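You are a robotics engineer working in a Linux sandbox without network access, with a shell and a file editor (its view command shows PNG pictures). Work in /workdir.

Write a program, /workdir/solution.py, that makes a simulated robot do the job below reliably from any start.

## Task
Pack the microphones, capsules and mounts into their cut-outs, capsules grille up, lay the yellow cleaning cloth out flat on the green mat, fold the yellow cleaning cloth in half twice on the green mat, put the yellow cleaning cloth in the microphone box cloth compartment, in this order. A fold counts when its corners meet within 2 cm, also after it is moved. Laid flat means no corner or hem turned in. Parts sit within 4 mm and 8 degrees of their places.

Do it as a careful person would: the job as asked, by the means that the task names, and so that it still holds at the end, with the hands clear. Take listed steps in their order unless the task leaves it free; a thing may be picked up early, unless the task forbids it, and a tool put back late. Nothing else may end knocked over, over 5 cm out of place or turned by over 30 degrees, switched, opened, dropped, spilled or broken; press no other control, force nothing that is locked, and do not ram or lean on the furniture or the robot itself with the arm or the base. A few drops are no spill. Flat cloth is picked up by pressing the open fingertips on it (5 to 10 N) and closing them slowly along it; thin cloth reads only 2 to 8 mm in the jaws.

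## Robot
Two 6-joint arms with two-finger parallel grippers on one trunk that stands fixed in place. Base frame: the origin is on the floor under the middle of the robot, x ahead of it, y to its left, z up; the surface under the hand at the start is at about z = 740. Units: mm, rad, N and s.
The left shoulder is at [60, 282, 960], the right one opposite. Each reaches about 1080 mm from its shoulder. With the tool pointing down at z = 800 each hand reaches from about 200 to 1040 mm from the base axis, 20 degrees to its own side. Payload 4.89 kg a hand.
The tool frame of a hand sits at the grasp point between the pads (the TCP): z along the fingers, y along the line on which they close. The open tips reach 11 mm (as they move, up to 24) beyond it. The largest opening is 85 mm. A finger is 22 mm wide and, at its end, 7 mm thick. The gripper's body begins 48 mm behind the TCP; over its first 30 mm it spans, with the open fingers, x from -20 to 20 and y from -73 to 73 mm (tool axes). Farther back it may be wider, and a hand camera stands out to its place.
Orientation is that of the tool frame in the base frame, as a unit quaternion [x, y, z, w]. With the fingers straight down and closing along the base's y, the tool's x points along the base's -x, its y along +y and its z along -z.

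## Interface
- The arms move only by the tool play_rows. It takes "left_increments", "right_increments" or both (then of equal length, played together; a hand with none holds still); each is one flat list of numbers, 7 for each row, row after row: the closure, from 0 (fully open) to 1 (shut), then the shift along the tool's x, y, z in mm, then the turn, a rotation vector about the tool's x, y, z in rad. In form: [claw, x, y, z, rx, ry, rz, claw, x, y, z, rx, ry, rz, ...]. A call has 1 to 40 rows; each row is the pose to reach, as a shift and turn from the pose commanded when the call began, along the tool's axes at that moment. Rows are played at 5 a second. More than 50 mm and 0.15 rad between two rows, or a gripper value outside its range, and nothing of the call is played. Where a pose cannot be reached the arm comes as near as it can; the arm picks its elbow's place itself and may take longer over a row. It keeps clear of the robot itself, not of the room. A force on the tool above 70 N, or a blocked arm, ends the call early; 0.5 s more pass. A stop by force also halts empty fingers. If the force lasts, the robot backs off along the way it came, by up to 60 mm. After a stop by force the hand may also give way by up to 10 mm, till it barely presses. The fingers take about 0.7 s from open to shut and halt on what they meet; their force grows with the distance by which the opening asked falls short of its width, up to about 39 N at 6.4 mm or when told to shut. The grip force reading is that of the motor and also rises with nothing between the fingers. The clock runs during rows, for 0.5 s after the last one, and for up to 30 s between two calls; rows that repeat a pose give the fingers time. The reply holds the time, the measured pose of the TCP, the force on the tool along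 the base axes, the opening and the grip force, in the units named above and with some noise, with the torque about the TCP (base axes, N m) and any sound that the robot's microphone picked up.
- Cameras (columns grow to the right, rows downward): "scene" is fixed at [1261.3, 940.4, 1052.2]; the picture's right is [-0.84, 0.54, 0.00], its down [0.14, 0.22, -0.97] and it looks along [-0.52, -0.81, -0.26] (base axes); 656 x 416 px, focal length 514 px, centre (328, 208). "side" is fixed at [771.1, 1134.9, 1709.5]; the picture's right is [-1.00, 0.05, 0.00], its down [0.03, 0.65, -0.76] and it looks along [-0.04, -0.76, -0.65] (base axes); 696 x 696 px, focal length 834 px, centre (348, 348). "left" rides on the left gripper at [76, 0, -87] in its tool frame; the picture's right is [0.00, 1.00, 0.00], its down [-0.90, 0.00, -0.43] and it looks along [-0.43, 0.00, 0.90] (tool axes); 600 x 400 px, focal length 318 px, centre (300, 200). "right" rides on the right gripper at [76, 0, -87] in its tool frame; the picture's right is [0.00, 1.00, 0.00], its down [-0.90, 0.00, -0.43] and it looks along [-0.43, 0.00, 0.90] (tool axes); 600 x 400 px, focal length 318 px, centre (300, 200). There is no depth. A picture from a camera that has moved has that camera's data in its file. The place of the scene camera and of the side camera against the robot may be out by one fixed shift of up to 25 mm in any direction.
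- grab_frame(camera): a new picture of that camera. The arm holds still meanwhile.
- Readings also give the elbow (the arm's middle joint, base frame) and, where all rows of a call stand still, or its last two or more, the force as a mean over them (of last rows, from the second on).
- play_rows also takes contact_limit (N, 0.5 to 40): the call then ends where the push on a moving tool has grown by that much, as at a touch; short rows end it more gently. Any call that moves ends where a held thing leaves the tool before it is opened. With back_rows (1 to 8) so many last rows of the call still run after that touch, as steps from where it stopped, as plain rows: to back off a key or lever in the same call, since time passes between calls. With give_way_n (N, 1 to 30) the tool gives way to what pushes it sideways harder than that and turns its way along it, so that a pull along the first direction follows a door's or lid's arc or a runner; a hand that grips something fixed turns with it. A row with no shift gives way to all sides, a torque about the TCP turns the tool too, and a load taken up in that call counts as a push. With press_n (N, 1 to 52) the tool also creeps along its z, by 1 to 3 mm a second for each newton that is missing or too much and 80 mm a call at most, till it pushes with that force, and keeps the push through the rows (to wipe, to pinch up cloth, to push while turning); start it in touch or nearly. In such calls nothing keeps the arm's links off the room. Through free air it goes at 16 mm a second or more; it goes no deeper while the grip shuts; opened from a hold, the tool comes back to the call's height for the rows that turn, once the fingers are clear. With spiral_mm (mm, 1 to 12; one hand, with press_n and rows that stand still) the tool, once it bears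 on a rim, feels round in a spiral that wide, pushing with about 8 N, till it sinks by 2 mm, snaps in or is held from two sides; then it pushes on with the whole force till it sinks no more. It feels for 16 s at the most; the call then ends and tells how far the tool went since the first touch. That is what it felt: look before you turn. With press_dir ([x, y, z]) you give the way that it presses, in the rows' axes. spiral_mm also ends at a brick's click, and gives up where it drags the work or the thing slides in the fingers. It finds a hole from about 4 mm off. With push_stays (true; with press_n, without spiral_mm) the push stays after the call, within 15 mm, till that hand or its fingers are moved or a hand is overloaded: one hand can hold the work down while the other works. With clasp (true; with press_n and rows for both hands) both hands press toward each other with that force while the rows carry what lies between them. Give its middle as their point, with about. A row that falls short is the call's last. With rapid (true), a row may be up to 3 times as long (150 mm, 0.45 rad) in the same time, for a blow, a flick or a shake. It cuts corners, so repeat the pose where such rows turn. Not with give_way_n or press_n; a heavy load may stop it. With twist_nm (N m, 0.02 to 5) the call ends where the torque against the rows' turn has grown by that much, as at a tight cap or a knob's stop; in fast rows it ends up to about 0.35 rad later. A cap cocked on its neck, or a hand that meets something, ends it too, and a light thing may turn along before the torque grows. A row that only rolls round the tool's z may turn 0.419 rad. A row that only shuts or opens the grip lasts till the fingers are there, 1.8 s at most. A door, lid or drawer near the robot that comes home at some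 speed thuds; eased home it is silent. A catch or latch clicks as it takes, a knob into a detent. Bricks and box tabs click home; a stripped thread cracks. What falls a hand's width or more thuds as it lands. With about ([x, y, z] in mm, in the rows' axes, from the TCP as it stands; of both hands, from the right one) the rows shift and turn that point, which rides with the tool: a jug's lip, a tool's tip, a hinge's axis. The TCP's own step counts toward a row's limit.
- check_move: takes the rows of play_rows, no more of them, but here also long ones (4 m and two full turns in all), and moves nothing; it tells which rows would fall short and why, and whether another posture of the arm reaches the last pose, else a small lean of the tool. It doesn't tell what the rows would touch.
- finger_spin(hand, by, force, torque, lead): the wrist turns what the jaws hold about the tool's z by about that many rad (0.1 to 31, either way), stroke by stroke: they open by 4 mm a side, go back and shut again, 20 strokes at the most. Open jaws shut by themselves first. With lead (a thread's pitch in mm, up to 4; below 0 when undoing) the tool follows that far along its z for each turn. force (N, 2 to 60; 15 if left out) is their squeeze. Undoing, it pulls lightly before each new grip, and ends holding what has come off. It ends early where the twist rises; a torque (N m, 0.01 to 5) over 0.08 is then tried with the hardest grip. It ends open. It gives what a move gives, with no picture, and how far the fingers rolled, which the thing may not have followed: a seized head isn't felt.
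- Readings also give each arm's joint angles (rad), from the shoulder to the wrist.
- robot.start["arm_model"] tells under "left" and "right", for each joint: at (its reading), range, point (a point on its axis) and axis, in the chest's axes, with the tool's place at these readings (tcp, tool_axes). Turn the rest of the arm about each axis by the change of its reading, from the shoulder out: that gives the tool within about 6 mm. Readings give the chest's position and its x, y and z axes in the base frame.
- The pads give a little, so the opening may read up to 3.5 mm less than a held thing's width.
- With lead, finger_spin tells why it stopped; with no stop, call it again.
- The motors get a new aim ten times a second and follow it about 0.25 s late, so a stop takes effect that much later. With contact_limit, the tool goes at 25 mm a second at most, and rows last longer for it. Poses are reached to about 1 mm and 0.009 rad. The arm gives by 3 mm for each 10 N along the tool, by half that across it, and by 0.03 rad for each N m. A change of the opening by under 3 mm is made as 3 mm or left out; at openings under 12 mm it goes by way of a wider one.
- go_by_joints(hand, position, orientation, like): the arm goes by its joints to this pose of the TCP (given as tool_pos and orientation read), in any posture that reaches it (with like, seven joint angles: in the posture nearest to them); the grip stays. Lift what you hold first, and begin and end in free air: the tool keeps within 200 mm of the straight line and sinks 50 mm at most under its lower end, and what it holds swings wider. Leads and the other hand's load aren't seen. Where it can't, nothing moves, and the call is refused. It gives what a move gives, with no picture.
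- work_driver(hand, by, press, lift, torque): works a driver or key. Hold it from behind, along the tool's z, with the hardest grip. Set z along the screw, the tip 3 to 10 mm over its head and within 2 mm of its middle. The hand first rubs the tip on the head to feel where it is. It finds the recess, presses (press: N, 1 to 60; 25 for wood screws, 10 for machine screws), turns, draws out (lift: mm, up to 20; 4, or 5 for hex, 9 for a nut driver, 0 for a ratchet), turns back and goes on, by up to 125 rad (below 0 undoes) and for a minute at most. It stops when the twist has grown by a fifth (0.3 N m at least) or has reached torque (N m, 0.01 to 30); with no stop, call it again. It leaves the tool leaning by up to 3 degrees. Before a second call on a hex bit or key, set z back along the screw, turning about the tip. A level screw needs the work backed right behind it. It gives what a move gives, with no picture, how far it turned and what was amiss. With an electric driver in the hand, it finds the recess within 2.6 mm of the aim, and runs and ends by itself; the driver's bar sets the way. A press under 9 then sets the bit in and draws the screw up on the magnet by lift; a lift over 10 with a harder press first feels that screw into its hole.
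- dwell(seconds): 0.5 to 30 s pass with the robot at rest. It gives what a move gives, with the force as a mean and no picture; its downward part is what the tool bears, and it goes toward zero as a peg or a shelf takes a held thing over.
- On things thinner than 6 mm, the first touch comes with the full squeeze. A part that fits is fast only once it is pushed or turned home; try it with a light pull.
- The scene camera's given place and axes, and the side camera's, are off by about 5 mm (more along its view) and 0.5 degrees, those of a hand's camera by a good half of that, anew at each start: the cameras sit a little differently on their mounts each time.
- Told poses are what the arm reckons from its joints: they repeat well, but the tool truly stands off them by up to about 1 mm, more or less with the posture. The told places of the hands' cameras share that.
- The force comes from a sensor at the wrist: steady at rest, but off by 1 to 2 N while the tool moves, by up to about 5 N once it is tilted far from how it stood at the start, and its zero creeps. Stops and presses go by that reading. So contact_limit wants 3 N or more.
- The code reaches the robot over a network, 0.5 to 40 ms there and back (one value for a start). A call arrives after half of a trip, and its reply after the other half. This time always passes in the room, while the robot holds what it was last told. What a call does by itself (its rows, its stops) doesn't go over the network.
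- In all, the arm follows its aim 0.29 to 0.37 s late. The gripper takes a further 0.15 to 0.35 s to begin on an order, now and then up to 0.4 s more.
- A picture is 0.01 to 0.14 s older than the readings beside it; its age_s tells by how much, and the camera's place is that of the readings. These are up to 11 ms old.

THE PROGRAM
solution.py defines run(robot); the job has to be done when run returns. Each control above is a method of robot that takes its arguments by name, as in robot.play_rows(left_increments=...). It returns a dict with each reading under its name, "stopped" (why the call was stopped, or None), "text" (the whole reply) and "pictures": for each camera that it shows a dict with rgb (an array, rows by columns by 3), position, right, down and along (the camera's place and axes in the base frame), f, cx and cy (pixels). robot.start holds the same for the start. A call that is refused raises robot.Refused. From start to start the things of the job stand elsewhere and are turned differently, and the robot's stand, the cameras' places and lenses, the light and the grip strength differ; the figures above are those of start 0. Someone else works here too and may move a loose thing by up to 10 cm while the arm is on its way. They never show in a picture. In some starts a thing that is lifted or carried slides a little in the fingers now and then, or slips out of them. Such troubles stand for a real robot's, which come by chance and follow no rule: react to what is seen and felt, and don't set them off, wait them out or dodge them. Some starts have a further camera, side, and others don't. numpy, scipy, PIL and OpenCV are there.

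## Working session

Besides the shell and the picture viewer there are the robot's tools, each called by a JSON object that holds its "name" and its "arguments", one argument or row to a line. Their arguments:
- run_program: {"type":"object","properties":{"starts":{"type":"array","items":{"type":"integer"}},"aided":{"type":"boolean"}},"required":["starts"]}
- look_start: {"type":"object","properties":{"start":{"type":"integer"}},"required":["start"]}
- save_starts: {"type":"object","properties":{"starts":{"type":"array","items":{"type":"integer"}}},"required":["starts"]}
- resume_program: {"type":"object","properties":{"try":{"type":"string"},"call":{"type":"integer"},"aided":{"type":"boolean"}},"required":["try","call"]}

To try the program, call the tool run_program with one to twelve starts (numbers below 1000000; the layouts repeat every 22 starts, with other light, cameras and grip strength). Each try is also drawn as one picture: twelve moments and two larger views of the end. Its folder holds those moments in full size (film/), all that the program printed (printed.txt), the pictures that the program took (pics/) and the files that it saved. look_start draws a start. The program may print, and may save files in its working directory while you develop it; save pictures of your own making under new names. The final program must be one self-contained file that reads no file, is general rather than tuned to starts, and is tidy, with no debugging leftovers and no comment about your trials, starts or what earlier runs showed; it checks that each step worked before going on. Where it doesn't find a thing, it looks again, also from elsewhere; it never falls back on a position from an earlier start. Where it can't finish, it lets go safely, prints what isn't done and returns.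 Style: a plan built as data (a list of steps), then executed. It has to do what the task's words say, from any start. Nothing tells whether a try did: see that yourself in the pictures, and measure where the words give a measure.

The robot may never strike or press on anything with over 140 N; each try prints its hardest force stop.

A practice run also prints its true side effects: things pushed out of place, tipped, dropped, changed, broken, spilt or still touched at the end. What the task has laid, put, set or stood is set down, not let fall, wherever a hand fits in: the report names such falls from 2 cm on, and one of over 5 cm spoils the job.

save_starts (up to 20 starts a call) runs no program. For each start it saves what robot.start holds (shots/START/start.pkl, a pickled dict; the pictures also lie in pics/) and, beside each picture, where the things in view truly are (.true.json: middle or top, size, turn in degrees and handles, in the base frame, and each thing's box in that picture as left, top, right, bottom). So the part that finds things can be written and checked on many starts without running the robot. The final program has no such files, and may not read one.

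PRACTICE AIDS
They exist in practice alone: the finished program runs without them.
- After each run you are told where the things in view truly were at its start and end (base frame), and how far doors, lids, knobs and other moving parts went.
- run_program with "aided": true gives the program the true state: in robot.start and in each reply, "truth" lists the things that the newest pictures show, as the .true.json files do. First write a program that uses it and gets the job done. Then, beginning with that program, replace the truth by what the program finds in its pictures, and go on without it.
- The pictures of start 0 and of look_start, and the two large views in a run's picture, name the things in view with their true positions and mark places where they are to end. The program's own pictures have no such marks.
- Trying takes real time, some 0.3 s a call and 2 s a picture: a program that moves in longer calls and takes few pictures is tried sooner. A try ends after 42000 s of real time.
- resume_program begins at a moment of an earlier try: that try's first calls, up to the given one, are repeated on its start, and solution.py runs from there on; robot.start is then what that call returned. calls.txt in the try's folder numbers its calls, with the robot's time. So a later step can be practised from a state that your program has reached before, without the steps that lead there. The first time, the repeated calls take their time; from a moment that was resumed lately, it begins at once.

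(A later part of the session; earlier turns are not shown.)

```bash
cd /workdir; cat src/kit.py src/job.py
```

```text
# ---------------------------------------------------------------- the box and its parts

FLOOR, FOAM, RIM = 8.0, 18.0, 28.0            # heights over the table
BOX_HALF, INNER_HALF = (125.0, 170.0), (119.0, 164.0)
DIVIDER, COMPARTMENT = -40.5, 63.0            # along the box's y
CUT_OUTS = {                                  # x, y, and the yaw of the part's long side
    "microphone": [(-45.4, -78.5, 0.0), (-45.4, -128.5, 0.0)],
    "capsule": [(45.8, -78.5, 0.0), (45.8, -128.5, 0.0)],
    "mount": [(90.8, -73.5, np.pi / 2), (90.8, -133.5, np.pi / 2)],
}
SIZES = {"microphone": (120.0, 20.0, 20.0), "capsule": (21.0, 21.0, 28.0), "mount": (32.0, 20.0, 33.0)}


def box_outline():
    points = rectangle((0, -103.4), (118.5, 60.1), 18, 12, (RIM, FOAM), "warm")
    points += rectangle((0, 62.8), (118.5, 100.8), 18, 12, (RIM, FLOOR), "warm")
    for x, y, _ in CUT_OUTS["microphone"]:
        points += rectangle((x, y), (61.0, 11.1), 3, 8, (FOAM, FOAM), "red")
    for x, y, _ in CUT_OUTS["capsule"]:
        points += circle((x, y), 10.8, (FOAM, FOAM), "red")
    for x, y, _ in CUT_OUTS["mount"]:
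        points += rectangle((x, y), (10.4, 16.5), 3, 8, (FOAM, FOAM), "red")
    return np.array(points)


def find_box(picture, around, half):
    """Rough pose of the box from its blue, grey and wooden areas, or None."""
    def pattern(x, y):
        inner = (abs(x) < INNER_HALF[0]) & (abs(y) < INNER_HALF[1])
        rim = (abs(x) < BOX_HALF[0] + 12) & (abs(y) < BOX_HALF[1] + 12) & ~inner
        return [(inner & (y > DIVIDER)) - 2.0 * rim, (inner & (y < DIVIDER)) - 2.0 * rim, 3.0 * (inner & (abs(y - DIVIDER) < 4))]

    return match(picture, around, half, FOAM, ("blue", "grey", "wood"), pattern)


Part = namedtuple("Part", "kind pose level")


def top_outline(kind, level):
    """The edges of a part's top that show on any ground: grille, stud, or the two ends."""
    top = (level + SIZES[kind][2],) * 2
    if kind == "capsule":
        return np.array(circle((0, 0), 8.6, top, "red"))
    if kind == "mount":
        return np.array(circle((0, 0), 4.8, top, "less red"))
    return np.array(side((59.5, -3), (59.5, 3), 6, top, "less red") + side((-59.5, 3), (-59.5, -3), 6, top, "less red"))


def level_at(box, point):
    """Height over the table of what a part stands on at this point."""
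    x, y, _ = within(box, point)
    if abs(x) > BOX_HALF[0] or abs(y) > BOX_HALF[1]:
        return 0.0
    sunk = any(np.hypot(x - cut[0], y - cut[1]) < 6 for cuts in CUT_OUTS.values() for cut in cuts)
    return FLOOR if sunk or y > DIVIDER else FOAM


def peaks(score, least, apart):
    rows, columns = np.nonzero((score > least) & (score == ndimage.maximum_filter(score, apart)))
    return sorted(zip(columns, rows), key=lambda cell: -score[cell[::-1]])[:6]


def rings(light):
    """Cells round which the bright ring of a capsule shows."""
    x, y = np.meshgrid(*[np.arange(-14, 15)] * 2)
    radius, sector = np.hypot(x, y), np.floor(np.arctan2(y, x) * 4 / np.pi) % 8
    steps = []
    for index in range(8):
        bands = [(sector == index) & (abs(radius - middle) < 0.9) for middle in (9.6, 5.5, 13.0)]
        ring, inside, outside = (cv2.filter2D(light, -1, (band / band.sum()).astype(np.float32)) for band in bands)
        steps.append(ring - np.maximum(inside, outside))
    return peaks(np.sort(steps, axis=0)[1:4].mean(0), 0.3, 11)


def studs(light, chart, compartment):
    """Cells at which the stud of a mount shows: a bright spot that is brass, or sits on black amid the blue."""
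    red, green, blue = np.moveaxis(cv2.blur(chart.hue, (3, 3)), 2, 0)
    brass = (green - blue > 0.07 + 0.8 * (red - green)) & (green - blue > 0.13) & (red > green) & (light > 1.2)
    black = compartment & (abs(blue - red) < 0.07) & (light < 0.9)
    brassy, on_black, dark = (ndimage.uniform_filter(mask.astype(float), size)
                              for mask, size in ((brass, 15), (black, 31), ((light < 1.25) & chart.seen, 25)))
    glow = ndimage.gaussian_filter(np.minimum(light, 2.2) + brass, 3.0)
    return peaks(glow * ((brassy > 0.02) | (on_black > 0.15)) * (dark > 0.5), 1.4, 21)


def mount_pose(picture, middle, level, on_blue):
    """The pose round this stud at which the base's edges and the bright ends of the cross-bolt show best."""
    base = np.array(rectangle((0, 0), (15.8, 9.8), 2, 3, (level + 0.5, level + 13.5), "cool" if on_blue else "blue"))
    red = cv2.blur(picture["rgb"][..., 0].astype(np.float32), (5, 5))
    poses, edges, bolts = [np.r_[middle[:2], yaw] for yaw in np.arange(24) * np.pi / 24], [], []
    for pose in poses:
        points, pixels, _, _ = find_edges(picture, base, pose, 3)
        edges.append((np.linalg.norm(project(picture, placed(pose, points)) - pixels, axis=1) < 1.5).sum())
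        bolts.append(sample(red, project(picture, placed(pose, [[[0, -8, level + 23], [0, 8, level + 23]]]))).min())
    pose = poses[np.argmax(np.array(edges) + (4.0 if on_blue else 30.0) * np.array(bolts) / max(max(bolts), 1.0))]
    return fit_outline([picture], np.r_[top_outline("mount", level), base], pose, (3, 2))[0] if on_blue else pose


def find_parts(picture, box):
    """The parts that the picture shows standing, or for a microphone lying, in or beside the box."""
    chart = Chart(picture, box, 290.0, FLOOR + 24.0, 1.0)
    local = within(box, chart.points)
    inner = chart.seen & (abs(local[..., :2]) < INNER_HALF).all(2)
    if inner.sum() < 1000:
        return []
    light = (chart.rgb[..., 0] / np.median(chart.rgb[..., :2][inner]) * chart.seen).astype(np.float32)
    guesses = []
    metal = (light > 1.3) & (abs(chart.hue[..., 0] - chart.hue[..., 2] - 0.035) < 0.09)
    metal = ndimage.binary_opening(ndimage.binary_closing(metal, np.ones((4, 4))), np.ones((4, 4)))
    for blob in blobs(metal, 600):
        cell, size, degrees = cv2.minAreaRect(cv2.findNonZero(blob.astype(np.uint8)))
        if 100 < max(size) < 145 and min(size) < 32:
            guesses.append(("microphone", cell, box[2] + np.radians(degrees + 90 * (size[1] > size[0]))))
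    guesses += [("capsule", cell, 0.0) for cell in rings(light)]
    guesses += [("mount", cell, 0.0) for cell in studs(light, chart, inner & (local[..., 1] > DIVIDER + 10))]
    parts = []
    for kind, cell, yaw in guesses:
        pixel = project(picture, chart.point(cell))
        level = level_at(box, on_level(picture, pixel, TABLE + FLOOR + SIZES[kind][2]))
        middle = on_level(picture, pixel, TABLE + level + SIZES[kind][2] - 5.0 * (kind == "microphone"))
        if any(clearance(middle, part.pose, np.divide(SIZES[part.kind][:2], 2)) < 6 for part in parts):
            continue
        pose, share, _ = fit_outline([picture], top_outline(kind, level), np.r_[middle[:2], yaw], (5, 3, 2))
        if kind == "microphone":
            pose = np.r_[(middle + heading(yaw) * (heading(yaw) @ at(pose - middle, 0)))[:2], yaw]
        if share > {"microphone": 0.45, "capsule": 0.8, "mount": 0.3}[kind]:
            if kind == "mount":
                pose = mount_pose(picture, pose, level, level == FLOOR and within(box, middle)[1] > DIVIDER)
            parts.append(Part(kind, pose, level))
    return parts


def clearance(points, pose, half):
    """Distance of the points from a rectangle, negative inside."""
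    excess = abs(within(pose, points)[..., :2]) - half
    return np.linalg.norm(np.maximum(excess, 0), axis=-1) + np.minimum(excess.max(-1), 0)


# ---------------------------------------------------------------- the job

GRIP_HEIGHT = {"microphone": 8.0, "capsule": 13.0, "mount": 15.5}     # fingertips over the part's underside
GRIP_WIDTH = {"microphone": 20.0, "capsule": 21.0, "mount": 12.0}
HOVER, CARRY = 78.0, 46.0                     # over the table: the open fingertips, a carried part
PROBES = [(0, 0), (1, 0), (-1, 0), (0, 1), (0, -1), (1, 1), (-1, -1), (1, -1), (-1, 1), (2, 0), (-2, 0), (0, 2), (0, -2)]


class Job:
    def __init__(self, robot):
        self.rig = Rig(robot)
        self.arms = self.rig.arms
        self.errors = {}
        self.box = None
        self.packed = set()
        self.outline = box_outline()

    # ------------------------------------------------------------ looking

    def rest_pose(self, hand):
        arm = self.arms[hand]
        return at(arm.base + [340.0, -0.1 * arm.base[1], 0.0], TABLE + 300), tool_down(0.0), FULL_OPEN

    def go(self, hand, tip, axes, opening=FULL_OPEN):
        """Through free air to this pose, while the other hand goes to rest."""
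        ways = {}
        for name, arm in self.arms.items():
            goal = (tip, axes, opening) if name == hand else self.rest_pose(name)
            if name != hand and np.linalg.norm(goal[0] - arm.tip) < 10:
                continue
            over = min(max(goal[0][2], arm.tip[2]), TABLE + 110)
            ways[name] = [(at(arm.tip, max(over, arm.tip[2])),), goal]
        self.must(self.rig.move(hold=2, **ways))
        self.arms[hand].sync(self.rig.reply)

    def must(self, stopped):
        if stopped:
            raise Halt(stopped)

    def picture(self, hand):
        picture = dict(self.rig.picture(hand), opening=self.arms[hand].opening)
        return remounted(picture, self.errors.get(hand, np.zeros(6)))

    def look(self, hand, target, height, yaw=None):
        """A picture from so high over the table, with the target in the middle of the free view."""
        arm = self.arms[hand]
        bearing = arm.bearing(at(target, 0))
        views = []
        for lean, lower in itertools.product(np.arange(-0.3, 0.61, 0.03), (0, 40, 80, 120, 200)):
            axes = turn(np.cross(heading(bearing), UP) * lean) @ tool_down(bearing if yaw is None else yaw, -0.1)
            ray = axes @ unit([-0.215, 0.0, 1.0])
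            tip = at(target, TABLE) + ray * max(height - lower, 200) / ray[2] - axes @ [76.0, 0.0, -87.0 - TIP]
            views.append((abs(lean) + lower / 250 + 9 * (not arm.reaches(tip, axes, 8.0)), tip, axes))
        _, tip, axes = min(views, key=lambda view: view[0])
        self.go(hand, tip, axes)
        return self.picture(hand)

    def scan(self):
        """Pictures of the table from high up near the robot, one after the other."""
        for hand, yaw, lean in [("left", -0.4, 0.15), ("right", 0.3, 0.15), ("left", 0.4, 0.15),
                                ("right", -0.4, 0.15), ("left", -1.2, -0.2), ("left", 1.2, -0.2)]:
            self.go(hand, at(self.arms[hand].base * [1, 0.55, 1] + [440.0, 0, 0], TABLE + 430), tool_down(yaw, lean))
            yield self.picture(hand)

    def nearer_hand(self, point):
        return min(HANDS, key=lambda hand: np.linalg.norm((point[:2] - self.arms[hand].base[:2])) - 120 * (hand == "left"))

    def locate_box(self):
        for picture in self.scan():
            rough = find_box(picture, [650, 0], 600)
            if rough is None:
                continue
            near = self.look(self.nearer_hand(rough), rough, 400)
            rough = find_box(near, rough, 150)
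            if rough is not None:
                self.box, share, _ = fit_outline([near], self.outline, rough, (8, 4, 2))
                log("box", self.box, share)
                if share > 0.6:
                    return near
        raise Halt("the box is not to be seen")

    def calibrate(self, hand):
        """Finds how the hand's camera truly sits, from views of the box with the hand turned and shifted."""
        arm = self.arms[hand]
        for _ in range(3):
            spot = placed(self.box, [0, -70, HOVER])
            ahead = heading(arm.bearing(spot))
            while arm.posture(spot, tool_down(0.0))[0] > arm.LONGEST - 25:
                spot = spot - 10 * ahead
            aside, pictures = 80 * np.cross(UP, ahead), []
            for shift, yaw in [(0, -1.7), (aside + 60 * UP, 0), (0, 0), (60 * UP - aside, 0), (0, 1.7)]:
                self.go(hand, spot + shift, tool_down(angle_of(ahead) + yaw))
                pictures.append(self.picture(hand))
            box, share, error = fit_outline(pictures, self.outline, self.box, (14, 7, 3, 2), True)
            log("calib", hand, box[:2], np.degrees(box[2]).round(2), round(share, 2), error[:3], np.degrees(error[3:]).round(2).tolist())
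            if share > 0.7:
                self.box, self.errors[hand] = box, error
                return
            self.locate_box()
        raise Halt("the views of the box do not agree")

    def track_box(self, picture):
        """Updates the box's pose; False if the picture does not show it where it was."""
        box, share, _ = fit_outline([picture], self.outline, self.box, (5, 3, 2))
        log("track", (box - self.box)[:2], np.degrees(box[2] - self.box[2]).round(2), round(share, 2))
        if share > 0.4:
            self.box = box
        return share > 0.4

    def inspect(self, attempt=0):
        """A picture of the whole box; each further attempt looks from elsewhere."""
        hand = min(self.errors, key=lambda name: np.linalg.norm(self.arms[name].base[:2] - self.box[:2]))
        bearing = self.arms[hand].bearing(at(self.box, 0))
        yaw = bearing + wrap(self.box[2] - bearing, np.pi) + (0.0, 1.2, -1.2)[attempt % 3]
        picture = self.look(hand, self.box, 340 + 60 * (attempt % 2), yaw)
        if not self.track_box(picture):
            self.locate_box()
            picture = self.look(hand, self.box, 340, yaw)
            self.track_box(picture)
        return picture

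    # ------------------------------------------------------------ packing

    def plan_grasp(self, part, goal, others):
        """Hand, tool yaw at the part, tool yaw at the goal, and lean."""
        if part.kind == "capsule":
            yaws = np.radians(np.arange(0, 360, 15))
            pairs = [(yaw, yaw + more) for yaw in yaws for more in (0.0, 0.5, -0.5, 1.0, -1.0)]
        else:
            pairs = [(part.pose[2] + first, goal[2] + second) for first in (0, np.pi) for second in (0, np.pi)]
        best, least = None, np.inf
        for hand, arm in self.arms.items():
            tips = at(part.pose, TABLE + 16), at(goal, TABLE + 16)
            for yaws in pairs:
                for lean in sorted(np.arange(-0.5, 0.51, 0.05), key=abs):
                    if all(arm.reaches(tip + UP * rise, tool_down(yaw, lean), 6.0)
                           for tip, yaw in zip(tips, yaws) for rise in (0, 60)):
                        rolls = [arm.posture(tip, tool_down(yaw, lean))[1] for tip, yaw in zip(tips, yaws)]
                        cost = (6 * abs(lean) + 0.5 * abs(rolls[1] - rolls[0]) + 0.1 * np.abs(rolls).sum()
                                + 0.8 * (hand not in self.errors) + 0.1 * (hand == "right")
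                                + 0.5 * max(0.0, 8.0 - self.finger_room(part, yaws[0], others)))
                        if cost < least:
                            best, least = (hand, *yaws, lean), cost
                        break
        if best is None:
            raise Halt(f"the {part.kind} is out of reach")
        return best

    def finger_room(self, part, yaw, others):
        """The gap that is left beside the fingers when they touch the part."""
        width = GRIP_WIDTH[part.kind] / 2 + 7.0
        corners = placed(np.r_[part.pose[:2], yaw], [(x, y, 0) for x in (-11, 0, 11) for y in (-width, width)])
        gaps = [clearance(corners, other.pose, np.divide(SIZES[other.kind][:2], 2)).min() for other in others]
        if part.level + GRIP_HEIGHT[part.kind] < RIM + 2:
            x, y, _ = within(self.box, corners).T
            walls = abs(clearance(corners, self.box, np.add(INNER_HALF, 3))) - 3
            gaps += [walls.min(), np.where(abs(x) < INNER_HALF[0], abs(y - DIVIDER) - 3, np.inf).min()]
        return min(gaps, default=np.inf)

    def cut_out(self, kind, index):
        x, y, yaw = CUT_OUTS[kind][index]
        return np.r_[placed(self.box, [x, y, 0])[:2], self.box[2] + yaw]

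    def seated(self, picture, kind, index):
        """Whether the picture shows the part's top just where it is when the part sits in this cut-out."""
        goal = self.cut_out(kind, index)
        pose, share, _ = fit_outline([picture], top_outline(kind, FLOOR), goal, (4, 3, 2))
        marks = {"microphone": [(x, 0) for x in range(-40, 41, 10)], "mount": [(0, 0), (2, 0), (-2, 0)],
                 "capsule": [9.6 * heading(angle)[:2] for angle in np.arange(12) * np.pi / 6]}[kind]
        top = placed(pose, [[(*mark, FLOOR + SIZES[kind][2]) for mark in marks]])
        foam = placed(self.box, [[(x, -103.5, FOAM) for x in range(-100, 101, 10)]])
        red = picture["rgb"][..., 0].astype(np.float32)
        pixels = project(picture, foam)
        glow = np.median(sample(red, project(picture, top))) / np.median(sample(red, pixels)[in_sight(picture, pixels)])
        log("seated?", kind, index, (pose - goal)[:2], round(share, 2), round(glow, 2))
        return np.linalg.norm((pose - goal)[:2]) < 2.5 and share > 0.55 and glow > 1.2

    def pack(self, kind, index):
        for attempt in range(8):
            parts = find_parts(self.inspect(attempt), self.box)
            goal = self.cut_out(kind, index)
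            packed = [self.cut_out(kind, other) for name, other in self.packed if name == kind]
            loose = [part for part in parts if part.kind == kind
                     and all(np.linalg.norm(part.pose[:2] - pose[:2]) > 8 for pose in packed)]
            if not loose:
                continue
            part = min(loose, key=lambda part: np.linalg.norm(part.pose[:2] - goal[:2]))
            if self.transfer(part, index, [other for other in parts if other is not part]):
                self.packed.add((kind, index))
                return
        raise Halt(f"the {kind} did not go into its cut-out")

    def transfer(self, part, index, others):
        """One try at bringing the part into its cut-out; tells whether it sits there."""
        kind, rig = part.kind, self.rig
        for _ in range(3):
            hand, yaw, last_yaw, lean = self.plan_grasp(part, self.cut_out(kind, index), others)
            if hand not in self.errors:
                self.calibrate(hand)
            arm, planned = self.arms[hand], part
            self.go(hand, at(part.pose, TABLE + HOVER + part.level - FLOOR), tool_down(yaw, lean))
            picture = self.picture(hand)
            if not self.track_box(picture):
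                return False
            if np.linalg.norm(part.pose[:2] - self.cut_out(kind, index)[:2]) < 6 and self.seated(picture, kind, index):
                return True
            near = [seen for seen in find_parts(picture, self.box)
                    if seen.kind == kind and np.linalg.norm(seen.pose[:2] - part.pose[:2]) < 15]
            if not near:
                return False
            part = near[0]
            twist = 0.0 if kind == "capsule" else wrap(part.pose[2] - planned.pose[2], np.pi)
            if abs(twist) < 0.15:
                break
        last_yaw -= self.box[2]
        grip = GRIP_HEIGHT[kind] + 11 * abs(np.sin(lean))
        spare = np.clip(2 * self.finger_room(part, yaw + twist, others) - 4, 6, 16)
        tip, axes = at(part.pose, TABLE + part.level + grip), tool_down(yaw + twist, lean)
        log("grasp", kind, hand, np.degrees([yaw, twist, lean]), spare, within(self.box, tip))
        self.must(rig.move(step=8, hold=1, **{hand: [(at(tip, TABLE + part.level + 40), axes, GRIP_WIDTH[kind] + spare)]}))
        arm.sync(rig.reply)
        stopped = rig.move(hold=1, options={"contact_limit": 5}, **{hand: [(tip, axes)]})
        if not stopped:
            rig.move(**{hand: [(None, None, 0.0)]})
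            arm.sync(rig.reply)
        if stopped or abs(rig.read(hand, "opening") - GRIP_WIDTH[kind]) > 4:
            self.let_go(hand, GRIP_WIDTH[kind] + spare)
            return False
        ahead = heading(yaw + twist) @ at(arm.tip - at(part.pose, 0), 0)
        grip = arm.tip[2] - TABLE - part.level
        goal = at(self.cut_out(kind, index), TABLE + CARRY + grip)
        last_axes = tool_down(last_yaw + self.box[2], lean)
        stopped = rig.move(step=22, hold=2, **{hand: [(at(arm.tip, goal[2]),), (goal, last_axes)]})
        if rig.read(hand, "opening") < GRIP_WIDTH[kind] - 5:
            log("lost it")
            self.let_go(hand, 30.0)
            return False
        if not stopped and self.track_box(self.picture(hand)):
            goal = at(self.cut_out(kind, index), TABLE + FLOOR + grip) + ahead * heading(last_yaw + self.box[2])
            if self.insert(hand, goal, tool_down(last_yaw + self.box[2], lean), max(0.0, FOAM - FLOOR + 0.5 - GRIP_HEIGHT[kind])):
                self.let_go(hand, GRIP_WIDTH[kind] + 9)
                self.go(hand, at(goal, TABLE + HOVER), arm.axes)
                picture = self.picture(hand)
                return self.track_box(picture) and self.seated(picture, kind, index)
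        log("put back")
        self.must(rig.move(step=22, **{hand: [(at(arm.tip, TABLE + CARRY + grip),), (at(tip, TABLE + CARRY + grip), axes)]}))
        rig.move(step=3, options={"contact_limit": 4}, **{hand: [(tip,)]})
        self.let_go(hand, GRIP_WIDTH[kind] + spare)
        return False

    def insert(self, hand, tip, axes, shy):
        """Lowers the held part into its cut-out, feeling round for it; tells whether it went in."""
        arm, depth = self.arms[hand], FOAM - FLOOR
        if self.rig.move(step=10, hold=2, options={"contact_limit": 5}, **{hand: [(tip + UP * (depth + 4), axes)]}):
            log("early touch", arm.tip - tip)
        else:
            arm.sync(self.rig.reply)
        for x, y in PROBES:
            goal = tip + 0.9 * (x * unit(at(axes[:, 0], 0)) + y * axes[:, 1])
            if x or y:
                self.rig.move(hold=1, **{hand: [(arm.tip + UP * 2.5,), (at(goal, arm.tip[2] + 2.5), axes)]})
            self.rig.move(step=1.2, options={"contact_limit": 3.5},
                          **{hand: [(at(goal, arm.tip[2] - 0.5), axes), (goal + UP * shy,)]})
            log("probe", x, y, np.array(self.rig.read(hand, "tool_pos")) + TIP * axes[:, 2] - tip, self.rig.read(hand, "ft_torque"))
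            if arm.tip[2] - tip[2] < depth - 3.5:
                return True
        return False

    def let_go(self, hand, opening):
        arm = self.arms[hand]
        self.rig.move(**{hand: [(None, None, opening)]})
        self.rig.move(step=15, **{hand: [(at(arm.tip, max(arm.tip[2], TABLE + 55)),)]})
```

```bash
cd /workdir; cat src/job2.py src/dev.py exph.py exp14.py exp21.py; cat mk.sh var.sh
```

```text
class Job2(Job):
    mat = None
    cloth = None
    home = None

    def on_mat(self, x, y, z=0.0):
        return placed(self.mat, [x, y, z])

    def locate_mat(self):
        for picture in self.scan():
            chart = Chart(picture, np.array([650.0, 0, 0]), 700.0, 0.0, 5.0)
            for green in blobs(chart.shows("green"), 400)[:1]:
                around = chart.points[green].mean(0)
                mat, share = find_mat(self.look("left", around, 560), around)
                log("mat", mat, share)
                if share > 0.45:
                    self.mat = mat
                    return
        raise Halt("the mat is not to be seen")

    # ------------------------------------------------------------ moving the box

    def parking(self):
        """The nearest pose for the box, over bare table, that leaves the mat free and the compartment within reach."""
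        bare = False
        for y in (-500, -230):
            picture = self.look("right", self.on_mat(100, y), 520, self.mat[2] + np.pi / 2)
            chart, seen = bare_table(picture, self.mat, self.box)
            bare = bare | seen
        room = chart.scale * ndimage.distance_transform_edt(~ndimage.binary_propagation(
            ndimage.binary_opening(~bare, np.ones((2, 1))) | ndimage.binary_opening(~bare, np.ones((1, 2))), mask=~bare))
        rim = np.c_[np.array(rectangle((0, 0), BOX_HALF, 0, 25, (0, 0), "red"))[:, :2], np.zeros(44)]
        shifts = np.array([self.on_mat(x, y) - self.on_mat(0, 0) for x in range(-300, 451, 15) for y in range(-330, 100, 15)])
        best, least = None, np.inf
        for twist in np.radians(np.arange(-60, 61, 10)):
            def swept(points, share):
                return placed(self.box + [0, 0, share * twist], points) + share * shifts[:, None]

            cost = np.linalg.norm(shifts, axis=1) + 200 * abs(twist)
            for share in (0.25, 0.5, 0.75, 1.0):
                cells = chart.cell(swept(rim, share))
                cost += 20 * np.maximum(14 * min(1, 2 * share) - sample(room.astype(np.float32), cells), 0).sum(1)
            x, y, _ = np.moveaxis(within(self.mat, swept(rim, 1.0)), 2, 0)
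            cost += 10 * np.maximum(np.minimum(y + 238, 250 - x), 0).max(1)
            middle = swept([[0, COMPARTMENT, 0]], 1.0)[:, 0, :2]
            cost += 3 * sum(np.maximum(np.linalg.norm(middle - arm.base[:2], axis=1) - 820, 0) for arm in self.arms.values())
            if cost.min() < least:
                best, least = self.box + np.r_[shifts[cost.argmin(), :2], twist], cost.min()
        log("parking", within(self.mat, at(best, 0))[:2], (best - self.box)[:2], np.degrees(best[2] - self.box[2]), least)
        return best

    def shift_box(self, goal, tolerance):
        """Slides the box by its divider to this pose."""
        for attempt in range(5):
            self.inspect(attempt)
            goal = np.r_[goal[:2], self.box[2] + wrap(goal[2] - self.box[2])]
            miss = np.linalg.norm((goal - self.box)[:2]) + 150 * abs(goal[2] - self.box[2])
            log("box miss", miss)
            if miss < tolerance:
                return

            def pose(box, side, lean):
                return placed(box, [0, DIVIDER, FOAM + 2.5 + 11 * abs(np.sin(lean))]), tool_down(box[2] + side, lean)

            choices = []
            for hand, arm in self.arms.items():
                for side in (0, np.pi):
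                    for lean in np.arange(-0.5, 0.51, 0.05):
                        poses = [pose(self.box + share * (goal - self.box), side, lean) for share in (0, 0.33, 0.67, 1)]
                        rolls = np.array([arm.posture(*each)[1] for each in poses])
                        if np.ptp(rolls) < 2.5 and all(arm.reaches(tip + UP * rise, axes, 6) for tip, axes in poses for rise in (0, 55)):
                            choices.append((6 * abs(lean) + 0.1 * abs(rolls).max() + 0.8 * (hand not in self.errors), hand, side, lean))
            if not choices:
                break
            _, hand, side, lean = min(choices)
            tip, axes = pose(self.box, side, lean)
            self.go(hand, at(tip, TABLE + HOVER), axes)
            if hand in self.errors and not self.track_box(self.picture(hand)):
                continue
            tip, axes = pose(self.box, side, lean)
            self.must(self.rig.move(step=10, hold=1, **{hand: [(at(tip, TABLE + 48), axes, 24.0)]}))
            if not self.rig.move(options={"contact_limit": 5}, **{hand: [(tip,)]}):
                self.rig.move(**{hand: [(None, None, 0.0)]})
                if 1.0 < self.rig.read(hand, "opening") < 8.0:
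                    self.rig.move(step=12, hold=1, **{hand: [pose(goal, side, lean)]})
                    self.box = goal
            self.let_go(hand, 24.0)
        raise Halt("the box does not come to its place")

    # ------------------------------------------------------------ taking and laying the cloth

    def see_cloth(self):
        """The outline of the whole cloth, seen from above."""
        around = self.on_mat(0, 100) if self.cloth is None else self.cloth
        for attempt in range(6):
            yaw = self.mat[2] + (0.0, 0.7, -0.5)[attempt % 3]
            picture = self.look("left", around - 25 * heading(yaw), 540 + 25 * attempt, yaw)
            outline, whole = yellow_area(picture, around)
            if outline is None:
                around = self.on_mat(*[(0, 300), (200, 0), (-100, -200)][attempt % 3])
                continue
            self.cloth = (outline.min(0) + outline.max(0)) / 2
            if whole and np.linalg.norm(self.cloth - around) < 120:
                return outline
            around = self.cloth
        raise Halt("the cloth is not to be seen")


import pickle, time, io
np.set_printoptions(precision=1, suppress=True, linewidth=200, legacy='1.25')
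_T0 = time.time()
_LOG = open("log.txt", "w")
def log(*a):
    print(*a, file=_LOG, flush=True)
class DevRobot:
    def __init__(s, robot):
        s.r = robot; s.start = dict(robot.start); s.start.setdefault('arm_model', {'left': {'point': [[60, 420, 0]]}, 'right': {'point': [[60, -420, 0]]}}); s.Refused = robot.Refused; s.n = 0; s.truth = robot.start.get("truth"); s.t = 0; s.last = robot.start; s.calls = 0
    def __getattr__(s, name):
        f = getattr(s.r, name)
        def g(**kw):
            r = f(**kw); s.calls += 1
            if r.get("truth"): s.truth = r["truth"]
            if "time" in r:
                s.t = r["time"]; s.last = r
                hs = [h for h in HANDS if h + "_increments" in kw]
                log(f"  #{s.calls} t={s.t} n={max([len(kw[h+'_increments'])//7 for h in hs] or [0])}", *[f"{h[0]} {r[h+'_tool_pos']} F{r[h+'_force']} o{r[h+'_opening']} g{r[h+'_grip_force']}" for h in hs], *([r["stopped"][:150]] if r["stopped"] else []), *[f"{k}: {v}" for k, v in r.items() if "sound" in k or "short" in k or "heard" in k])
            if name == "grab_frame":
                s.n += 1
                p = r["pictures"][kw["camera"]]
                d = {k: v for k, v in p.items() if k != "rgb"}
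                d.update(png=cv2.imencode(".png", p["rgb"])[1], truth=r.get("truth"), reading={k: v for k, v in s.last.items() if k not in ("pictures", "text", "truth")}, call=s.calls)
                pickle.dump(d, open(f"p{s.n:03d}_{kw['camera']}.pkl", "wb"))
                c = s.thing("yellow cleaning cloth")
                log(f"  #{s.calls} pic p{s.n:03d} {kw['camera']}", *([np.array(c[0]["own_corners"]).astype(int).tolist(), c[0]["lies_open"], c[0]["top_z"]] if c and r.get("truth") else []))
            return r
        return g
    def thing(s, name):
        return [x for x in (s.truth or []) if x["name"] == name]

V=dict(width=32,deeper=3,wish=0.785,wish1=0.0,force=8,torque=True,steps=6,sweep=0.9,wide=24,closeups=True,release='unpinch',h0=1.0,drag=0.2,across=0,over=0,slack=4,shake=False,in2=6,carry='two',boxrun=85,boxrelease='sweep',slide1=0.,slide2=0.,slide4=1.,width1=40,width2=44,width4=44,in2r=7,lean1=0.,lean2=0.44,lean4=0.16,taut=1.5,release2='plain',shift1=0,shift2=0,bite=24,in4=(15,15))
def truth(job):
    T=job.rig.robot.thing('yellow cleaning cloth')
    return (within(job.mat,np.array(T[0]['own_corners'],float)),T[0]['lies_open'],T[0]['top_z']-740) if T else (np.zeros((4,3)),0,0)
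def stage(job,name,outline=None):
    c,o,z=truth(job)
    d=dict(name=name,pic=job.rig.robot.n,t=job.rig.robot.t,true=c.round().tolist(),open=o,top=z)
    if outline is not None:
        q=quadrangle(outline,job.mat); d.update(area=round(area_of(outline)/292**2,3),quad=[within(job.mat,k.point)[:2].round().tolist() for k in q],gaps=[round(k.gap,1) for k in q])
    log('STAGE',d)
def view(job,name):
    o=job.see_cloth(); stage(job,name,o); return o
def run(robot):
    try: main(DevRobot(robot))
    except Exception as e:
        import traceback; log(traceback.format_exc()); print('EXC',repr(e)[:100])
def nearest(job,o,x,y): return min(quadrangle(o,job.mat),key=lambda k:np.linalg.norm(k.point-job.on_mat(x,y)))
def resumed(robot):
    s7=robot.start['time']>150
    job=Job3(robot); err=[-3.1,-3.3,0.6,0.17,0.09,0] if s7 else [-2.4,0.4,1,0,0.45,0.11]
    job.errors['left']=np.r_[err[:3],np.radians(err[3:])]
    job.mat=np.r_[845,279,np.radians(-45)]; job.box=np.r_[586,29,np.radians(-134)] if s7 else np.r_[507,20,np.radians(-49)]
    job.cloth=job.on_mat(-40,-40); return job
def solid(k): return k._replace(point=k.point-k.out*max(0,k.gap-5))
def cycle(job,o,name):
    q=quadrangle(o,job.mat); job.spread(solid(q[0]),solid(q[1])); return view(job,name)
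def good(job,o):
    if area_of(o)/292**2<0.975: return False
    q=quadrangle(o,job.mat); P=within(job.mat,np.array([k.point for k in q]))
    return all(280<k.lengths[0]<310 and abs(k.angle-np.pi/2)<0.09 and k.gap<V.get('gap',9) for k in q) and (abs(P[:,:2])<np.add(MAT_HALF,8)).all() and abs(P[:2,1]-RIGHT_HEM).max()<25
def flatten(job,n,vary=None):
    import random; rnd=random.Random(1)
    for it in range(n+1):
        o=view(job,'look')
        if good(job,o) or it==n: return o
        if vary: vary(rnd)
        if not any(step(*tips) for _,step,tips in job.openings(o,rnd)): log('NOTHING'); return o
def folds(job,o):
    if not job.halve(o,1): return False
    o=view(job,'fold1')
    if V['closeups']: job.look('left',job.cloth,330,job.mat[2])
    if not job.halve(o,2): return False
    o=view(job,'fold2')
    if V['closeups']: job.look('left',job.cloth,260,job.mat[2])
    ok=job.stow(o); job.inspect(); stage(job,'stowed'); return ok
STARTS={532.7:0,620.8:1,571.5:2,705.3:3,514.4:4,532.4:5,729.7:6,623.9:7,548.2:8,607.4:9,575.7:10,631.0:11,632.1:12,564.6:13,614.0:14,542.8:15,628.9:16,604.0:17,590.1:18,580.9:19,672.7:20,629.4:21}
ORDER=[0,1,2,3,7,9,11,14,15,17,19,20]
def main(robot):
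    s=STARTS.get(robot.start['left_tool_pos'][0],0); k=ORDER.index(s) if s in ORDER else s%12
    V.update(wish=[0,0.785][k%2],shake=k//2%2==1,width=[32,40,36][k//4],carry=['two','one'][k%3==1],torque=False); log('VAR',V)
    job=Job3(robot); job.locate_box(); job.calibrate(job.nearer_hand(job.box)); home=job.box.copy()
    for kind in ('microphone','mount','capsule'):
        for i in (1,0): job.pack(kind,i)
    if 'left' not in job.errors: job.calibrate('left')
    job.locate_mat(); job.shift_box(job.parking(),15)
    o=flatten(job,8)
    if area_of(o)<0.94*292**2: return print('not flat')
    ok=folds(job,o); c=truth(job)[0]; print(ok,np.linalg.norm(c[:,None]-c,axis=2).max().round())
    job.shift_box(home,4)
def main(robot):
    job=Job3(robot); job.errors['left']=np.r_[-3.3,0.2,2.5,np.radians([-0.25,0.2,0.26])]; job.mat=np.r_[846.3,348.7,np.radians(-45)]; job.box=np.r_[607,68,np.radians(-134)]
    job.cloth=job.on_mat(-20,-120); V['outward']=True
    T=dict(w=44,F=7,lean=.16,inl=10,inr=10,part=24,up=40,upl=12,wide=50,go=True,roll=dict(left=.9,right=.6)); T.update(VAR); width=T['w']
    rig=job.rig; o=job.see_cloth(); q=quadrangle(o,job.mat); A=job.arms
    ax=unit(q[1].point+q[2].point-q[0].point-q[3].point); ay=np.cross(UP,ax); mid=np.mean([k.point for k in q],0)
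    length=np.linalg.norm(q[1].point+q[2].point-q[0].point-q[3].point)/4-21
    spots={'left':(q[2].point+q[3].point)/2-ay*T['inl'],'right':(q[0].point+q[1].point)/2+ay*T['inr']}; line=angle_of(-ax)
    middle,way=job.on_mat(-70,RIGHT_HEM+72,8.7),-heading(job.mat[2]); twist=wrap(angle_of(way)-line); start=np.mean(list(spots.values()),0)
    ends={h:middle+turn(UP*twist)@(s-start) for h,s in spots.items()}; run_up=job.run_up(ends,way,length)
    grips=job.plan({h:([Hold(at(s,TABLE),line,width,0.,unit(mid-s)*T['lean'])],twist,descent(ends[h],way,length,run_up)) for h,s in spots.items()})
    ends={h:middle+turn(UP*twist)@at(g.tip-start+1.5*unit(spots[h]-start),0) for h,g in grips.items()}
    P={h:g.tip+UP*5 for h,g in grips.items()}
    rig.move(**{h:[(at(A[h].tip,max(A[h].tip[2],TABLE+60)),),(P[h]+UP*70,g.axes,width),(P[h]+UP*28,),(P[h]+UP*9,),(P[h],)] for h,g in grips.items()})
    rig.play({h:[(P[h],g.axes,width)]*5 for h,g in grips.items()},press_n=T['F'],push_stays=True)
    for ws in ([44,38,32],[32,26,20],[20,14,8],[8,0,0]):
        rig.play({h:[(A[h].tip,g.axes,T['part']+(width-T['part'])*w/width if h=='left' else w) for w in ws] for h,g in grips.items()},press_n=T['F'],push_stays=True)
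    rig.picture('left'); low={h:A[h].tip.copy() for h in HANDS}
    rig.move(step=8,left=[(low['left']+UP*7,),(low['left']+UP*T['upl'],None,T['wide'])],right=[(low['right']+UP*7,),(low['right']+UP*T['up'],)]); rig.picture('left')
    t=A['left'].tip.copy()
    rig.move(left=[(t+UP*0.3*i,None,w) for i,w in enumerate(np.linspace(T['wide'],0,7)[1:])]+[(None,None,0.)]); rig.picture('left')
    log('RESULT',VAR,{h:(rig.read(h,'opening'),rig.read(h,'grip_force'),round(57*np.hypot(*grips[h].axes[2,:2]))) for h in HANDS})
    rig.move(step=20,hold=1,**{h:[(at(A[h].tip,low[h][2]+80),)] for h in HANDS}); rig.picture('left')
    if not T['go'] or rig.read('left','opening')<2.4: return
    ways={h:descent(e,way,length,run_up) for h,e in ends.items()}
    rig.move(step=28,**{h:[(at(A[h].tip,ways[h][0][2]+15),)] for h in HANDS}); rig.picture('left')
    def rolled(h,share): return turn(np.cross(UP,way)*T['roll'][h]*share)@grips[h].last_axes
    ways={h:[job.low(h,p,rolled(h,share)) for p,share in zip(w[:3]+[w[3]+UP*5],(0,.6,1,1))] for h,w in ways.items()}
    log('LAY',rig.move(step=25,hold=1,**ways)); rig.picture('left')
    rig.move(step=8,**{h:[(None,None,16.),(A[h].tip-A[h].axes[:,2]*24,),(A[h].tip-A[h].axes[:,2]*24+UP*30,)] for h in HANDS}); rig.picture('left')
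    rig.move(**{h:[(A[h].tip+UP*60,grips[h].last_axes)] for h in HANDS})
    job.cloth=middle-60*way; job.look('left',job.cloth,260,job.mat[2]); log('CORNERS',truth(job))
#!/bin/sh
cd /workdir; cat src/motion.py src/vision.py src/kit.py src/cloth.py src/job.py src/job2.py src/job3.py src/dev.py "$@" > solution.py
#!/bin/bash
# var.sh expN.py "dict(...)"
echo "VAR=$2" > /tmp/var.py; ./mk.sh exph.py /tmp/var.py $1
```

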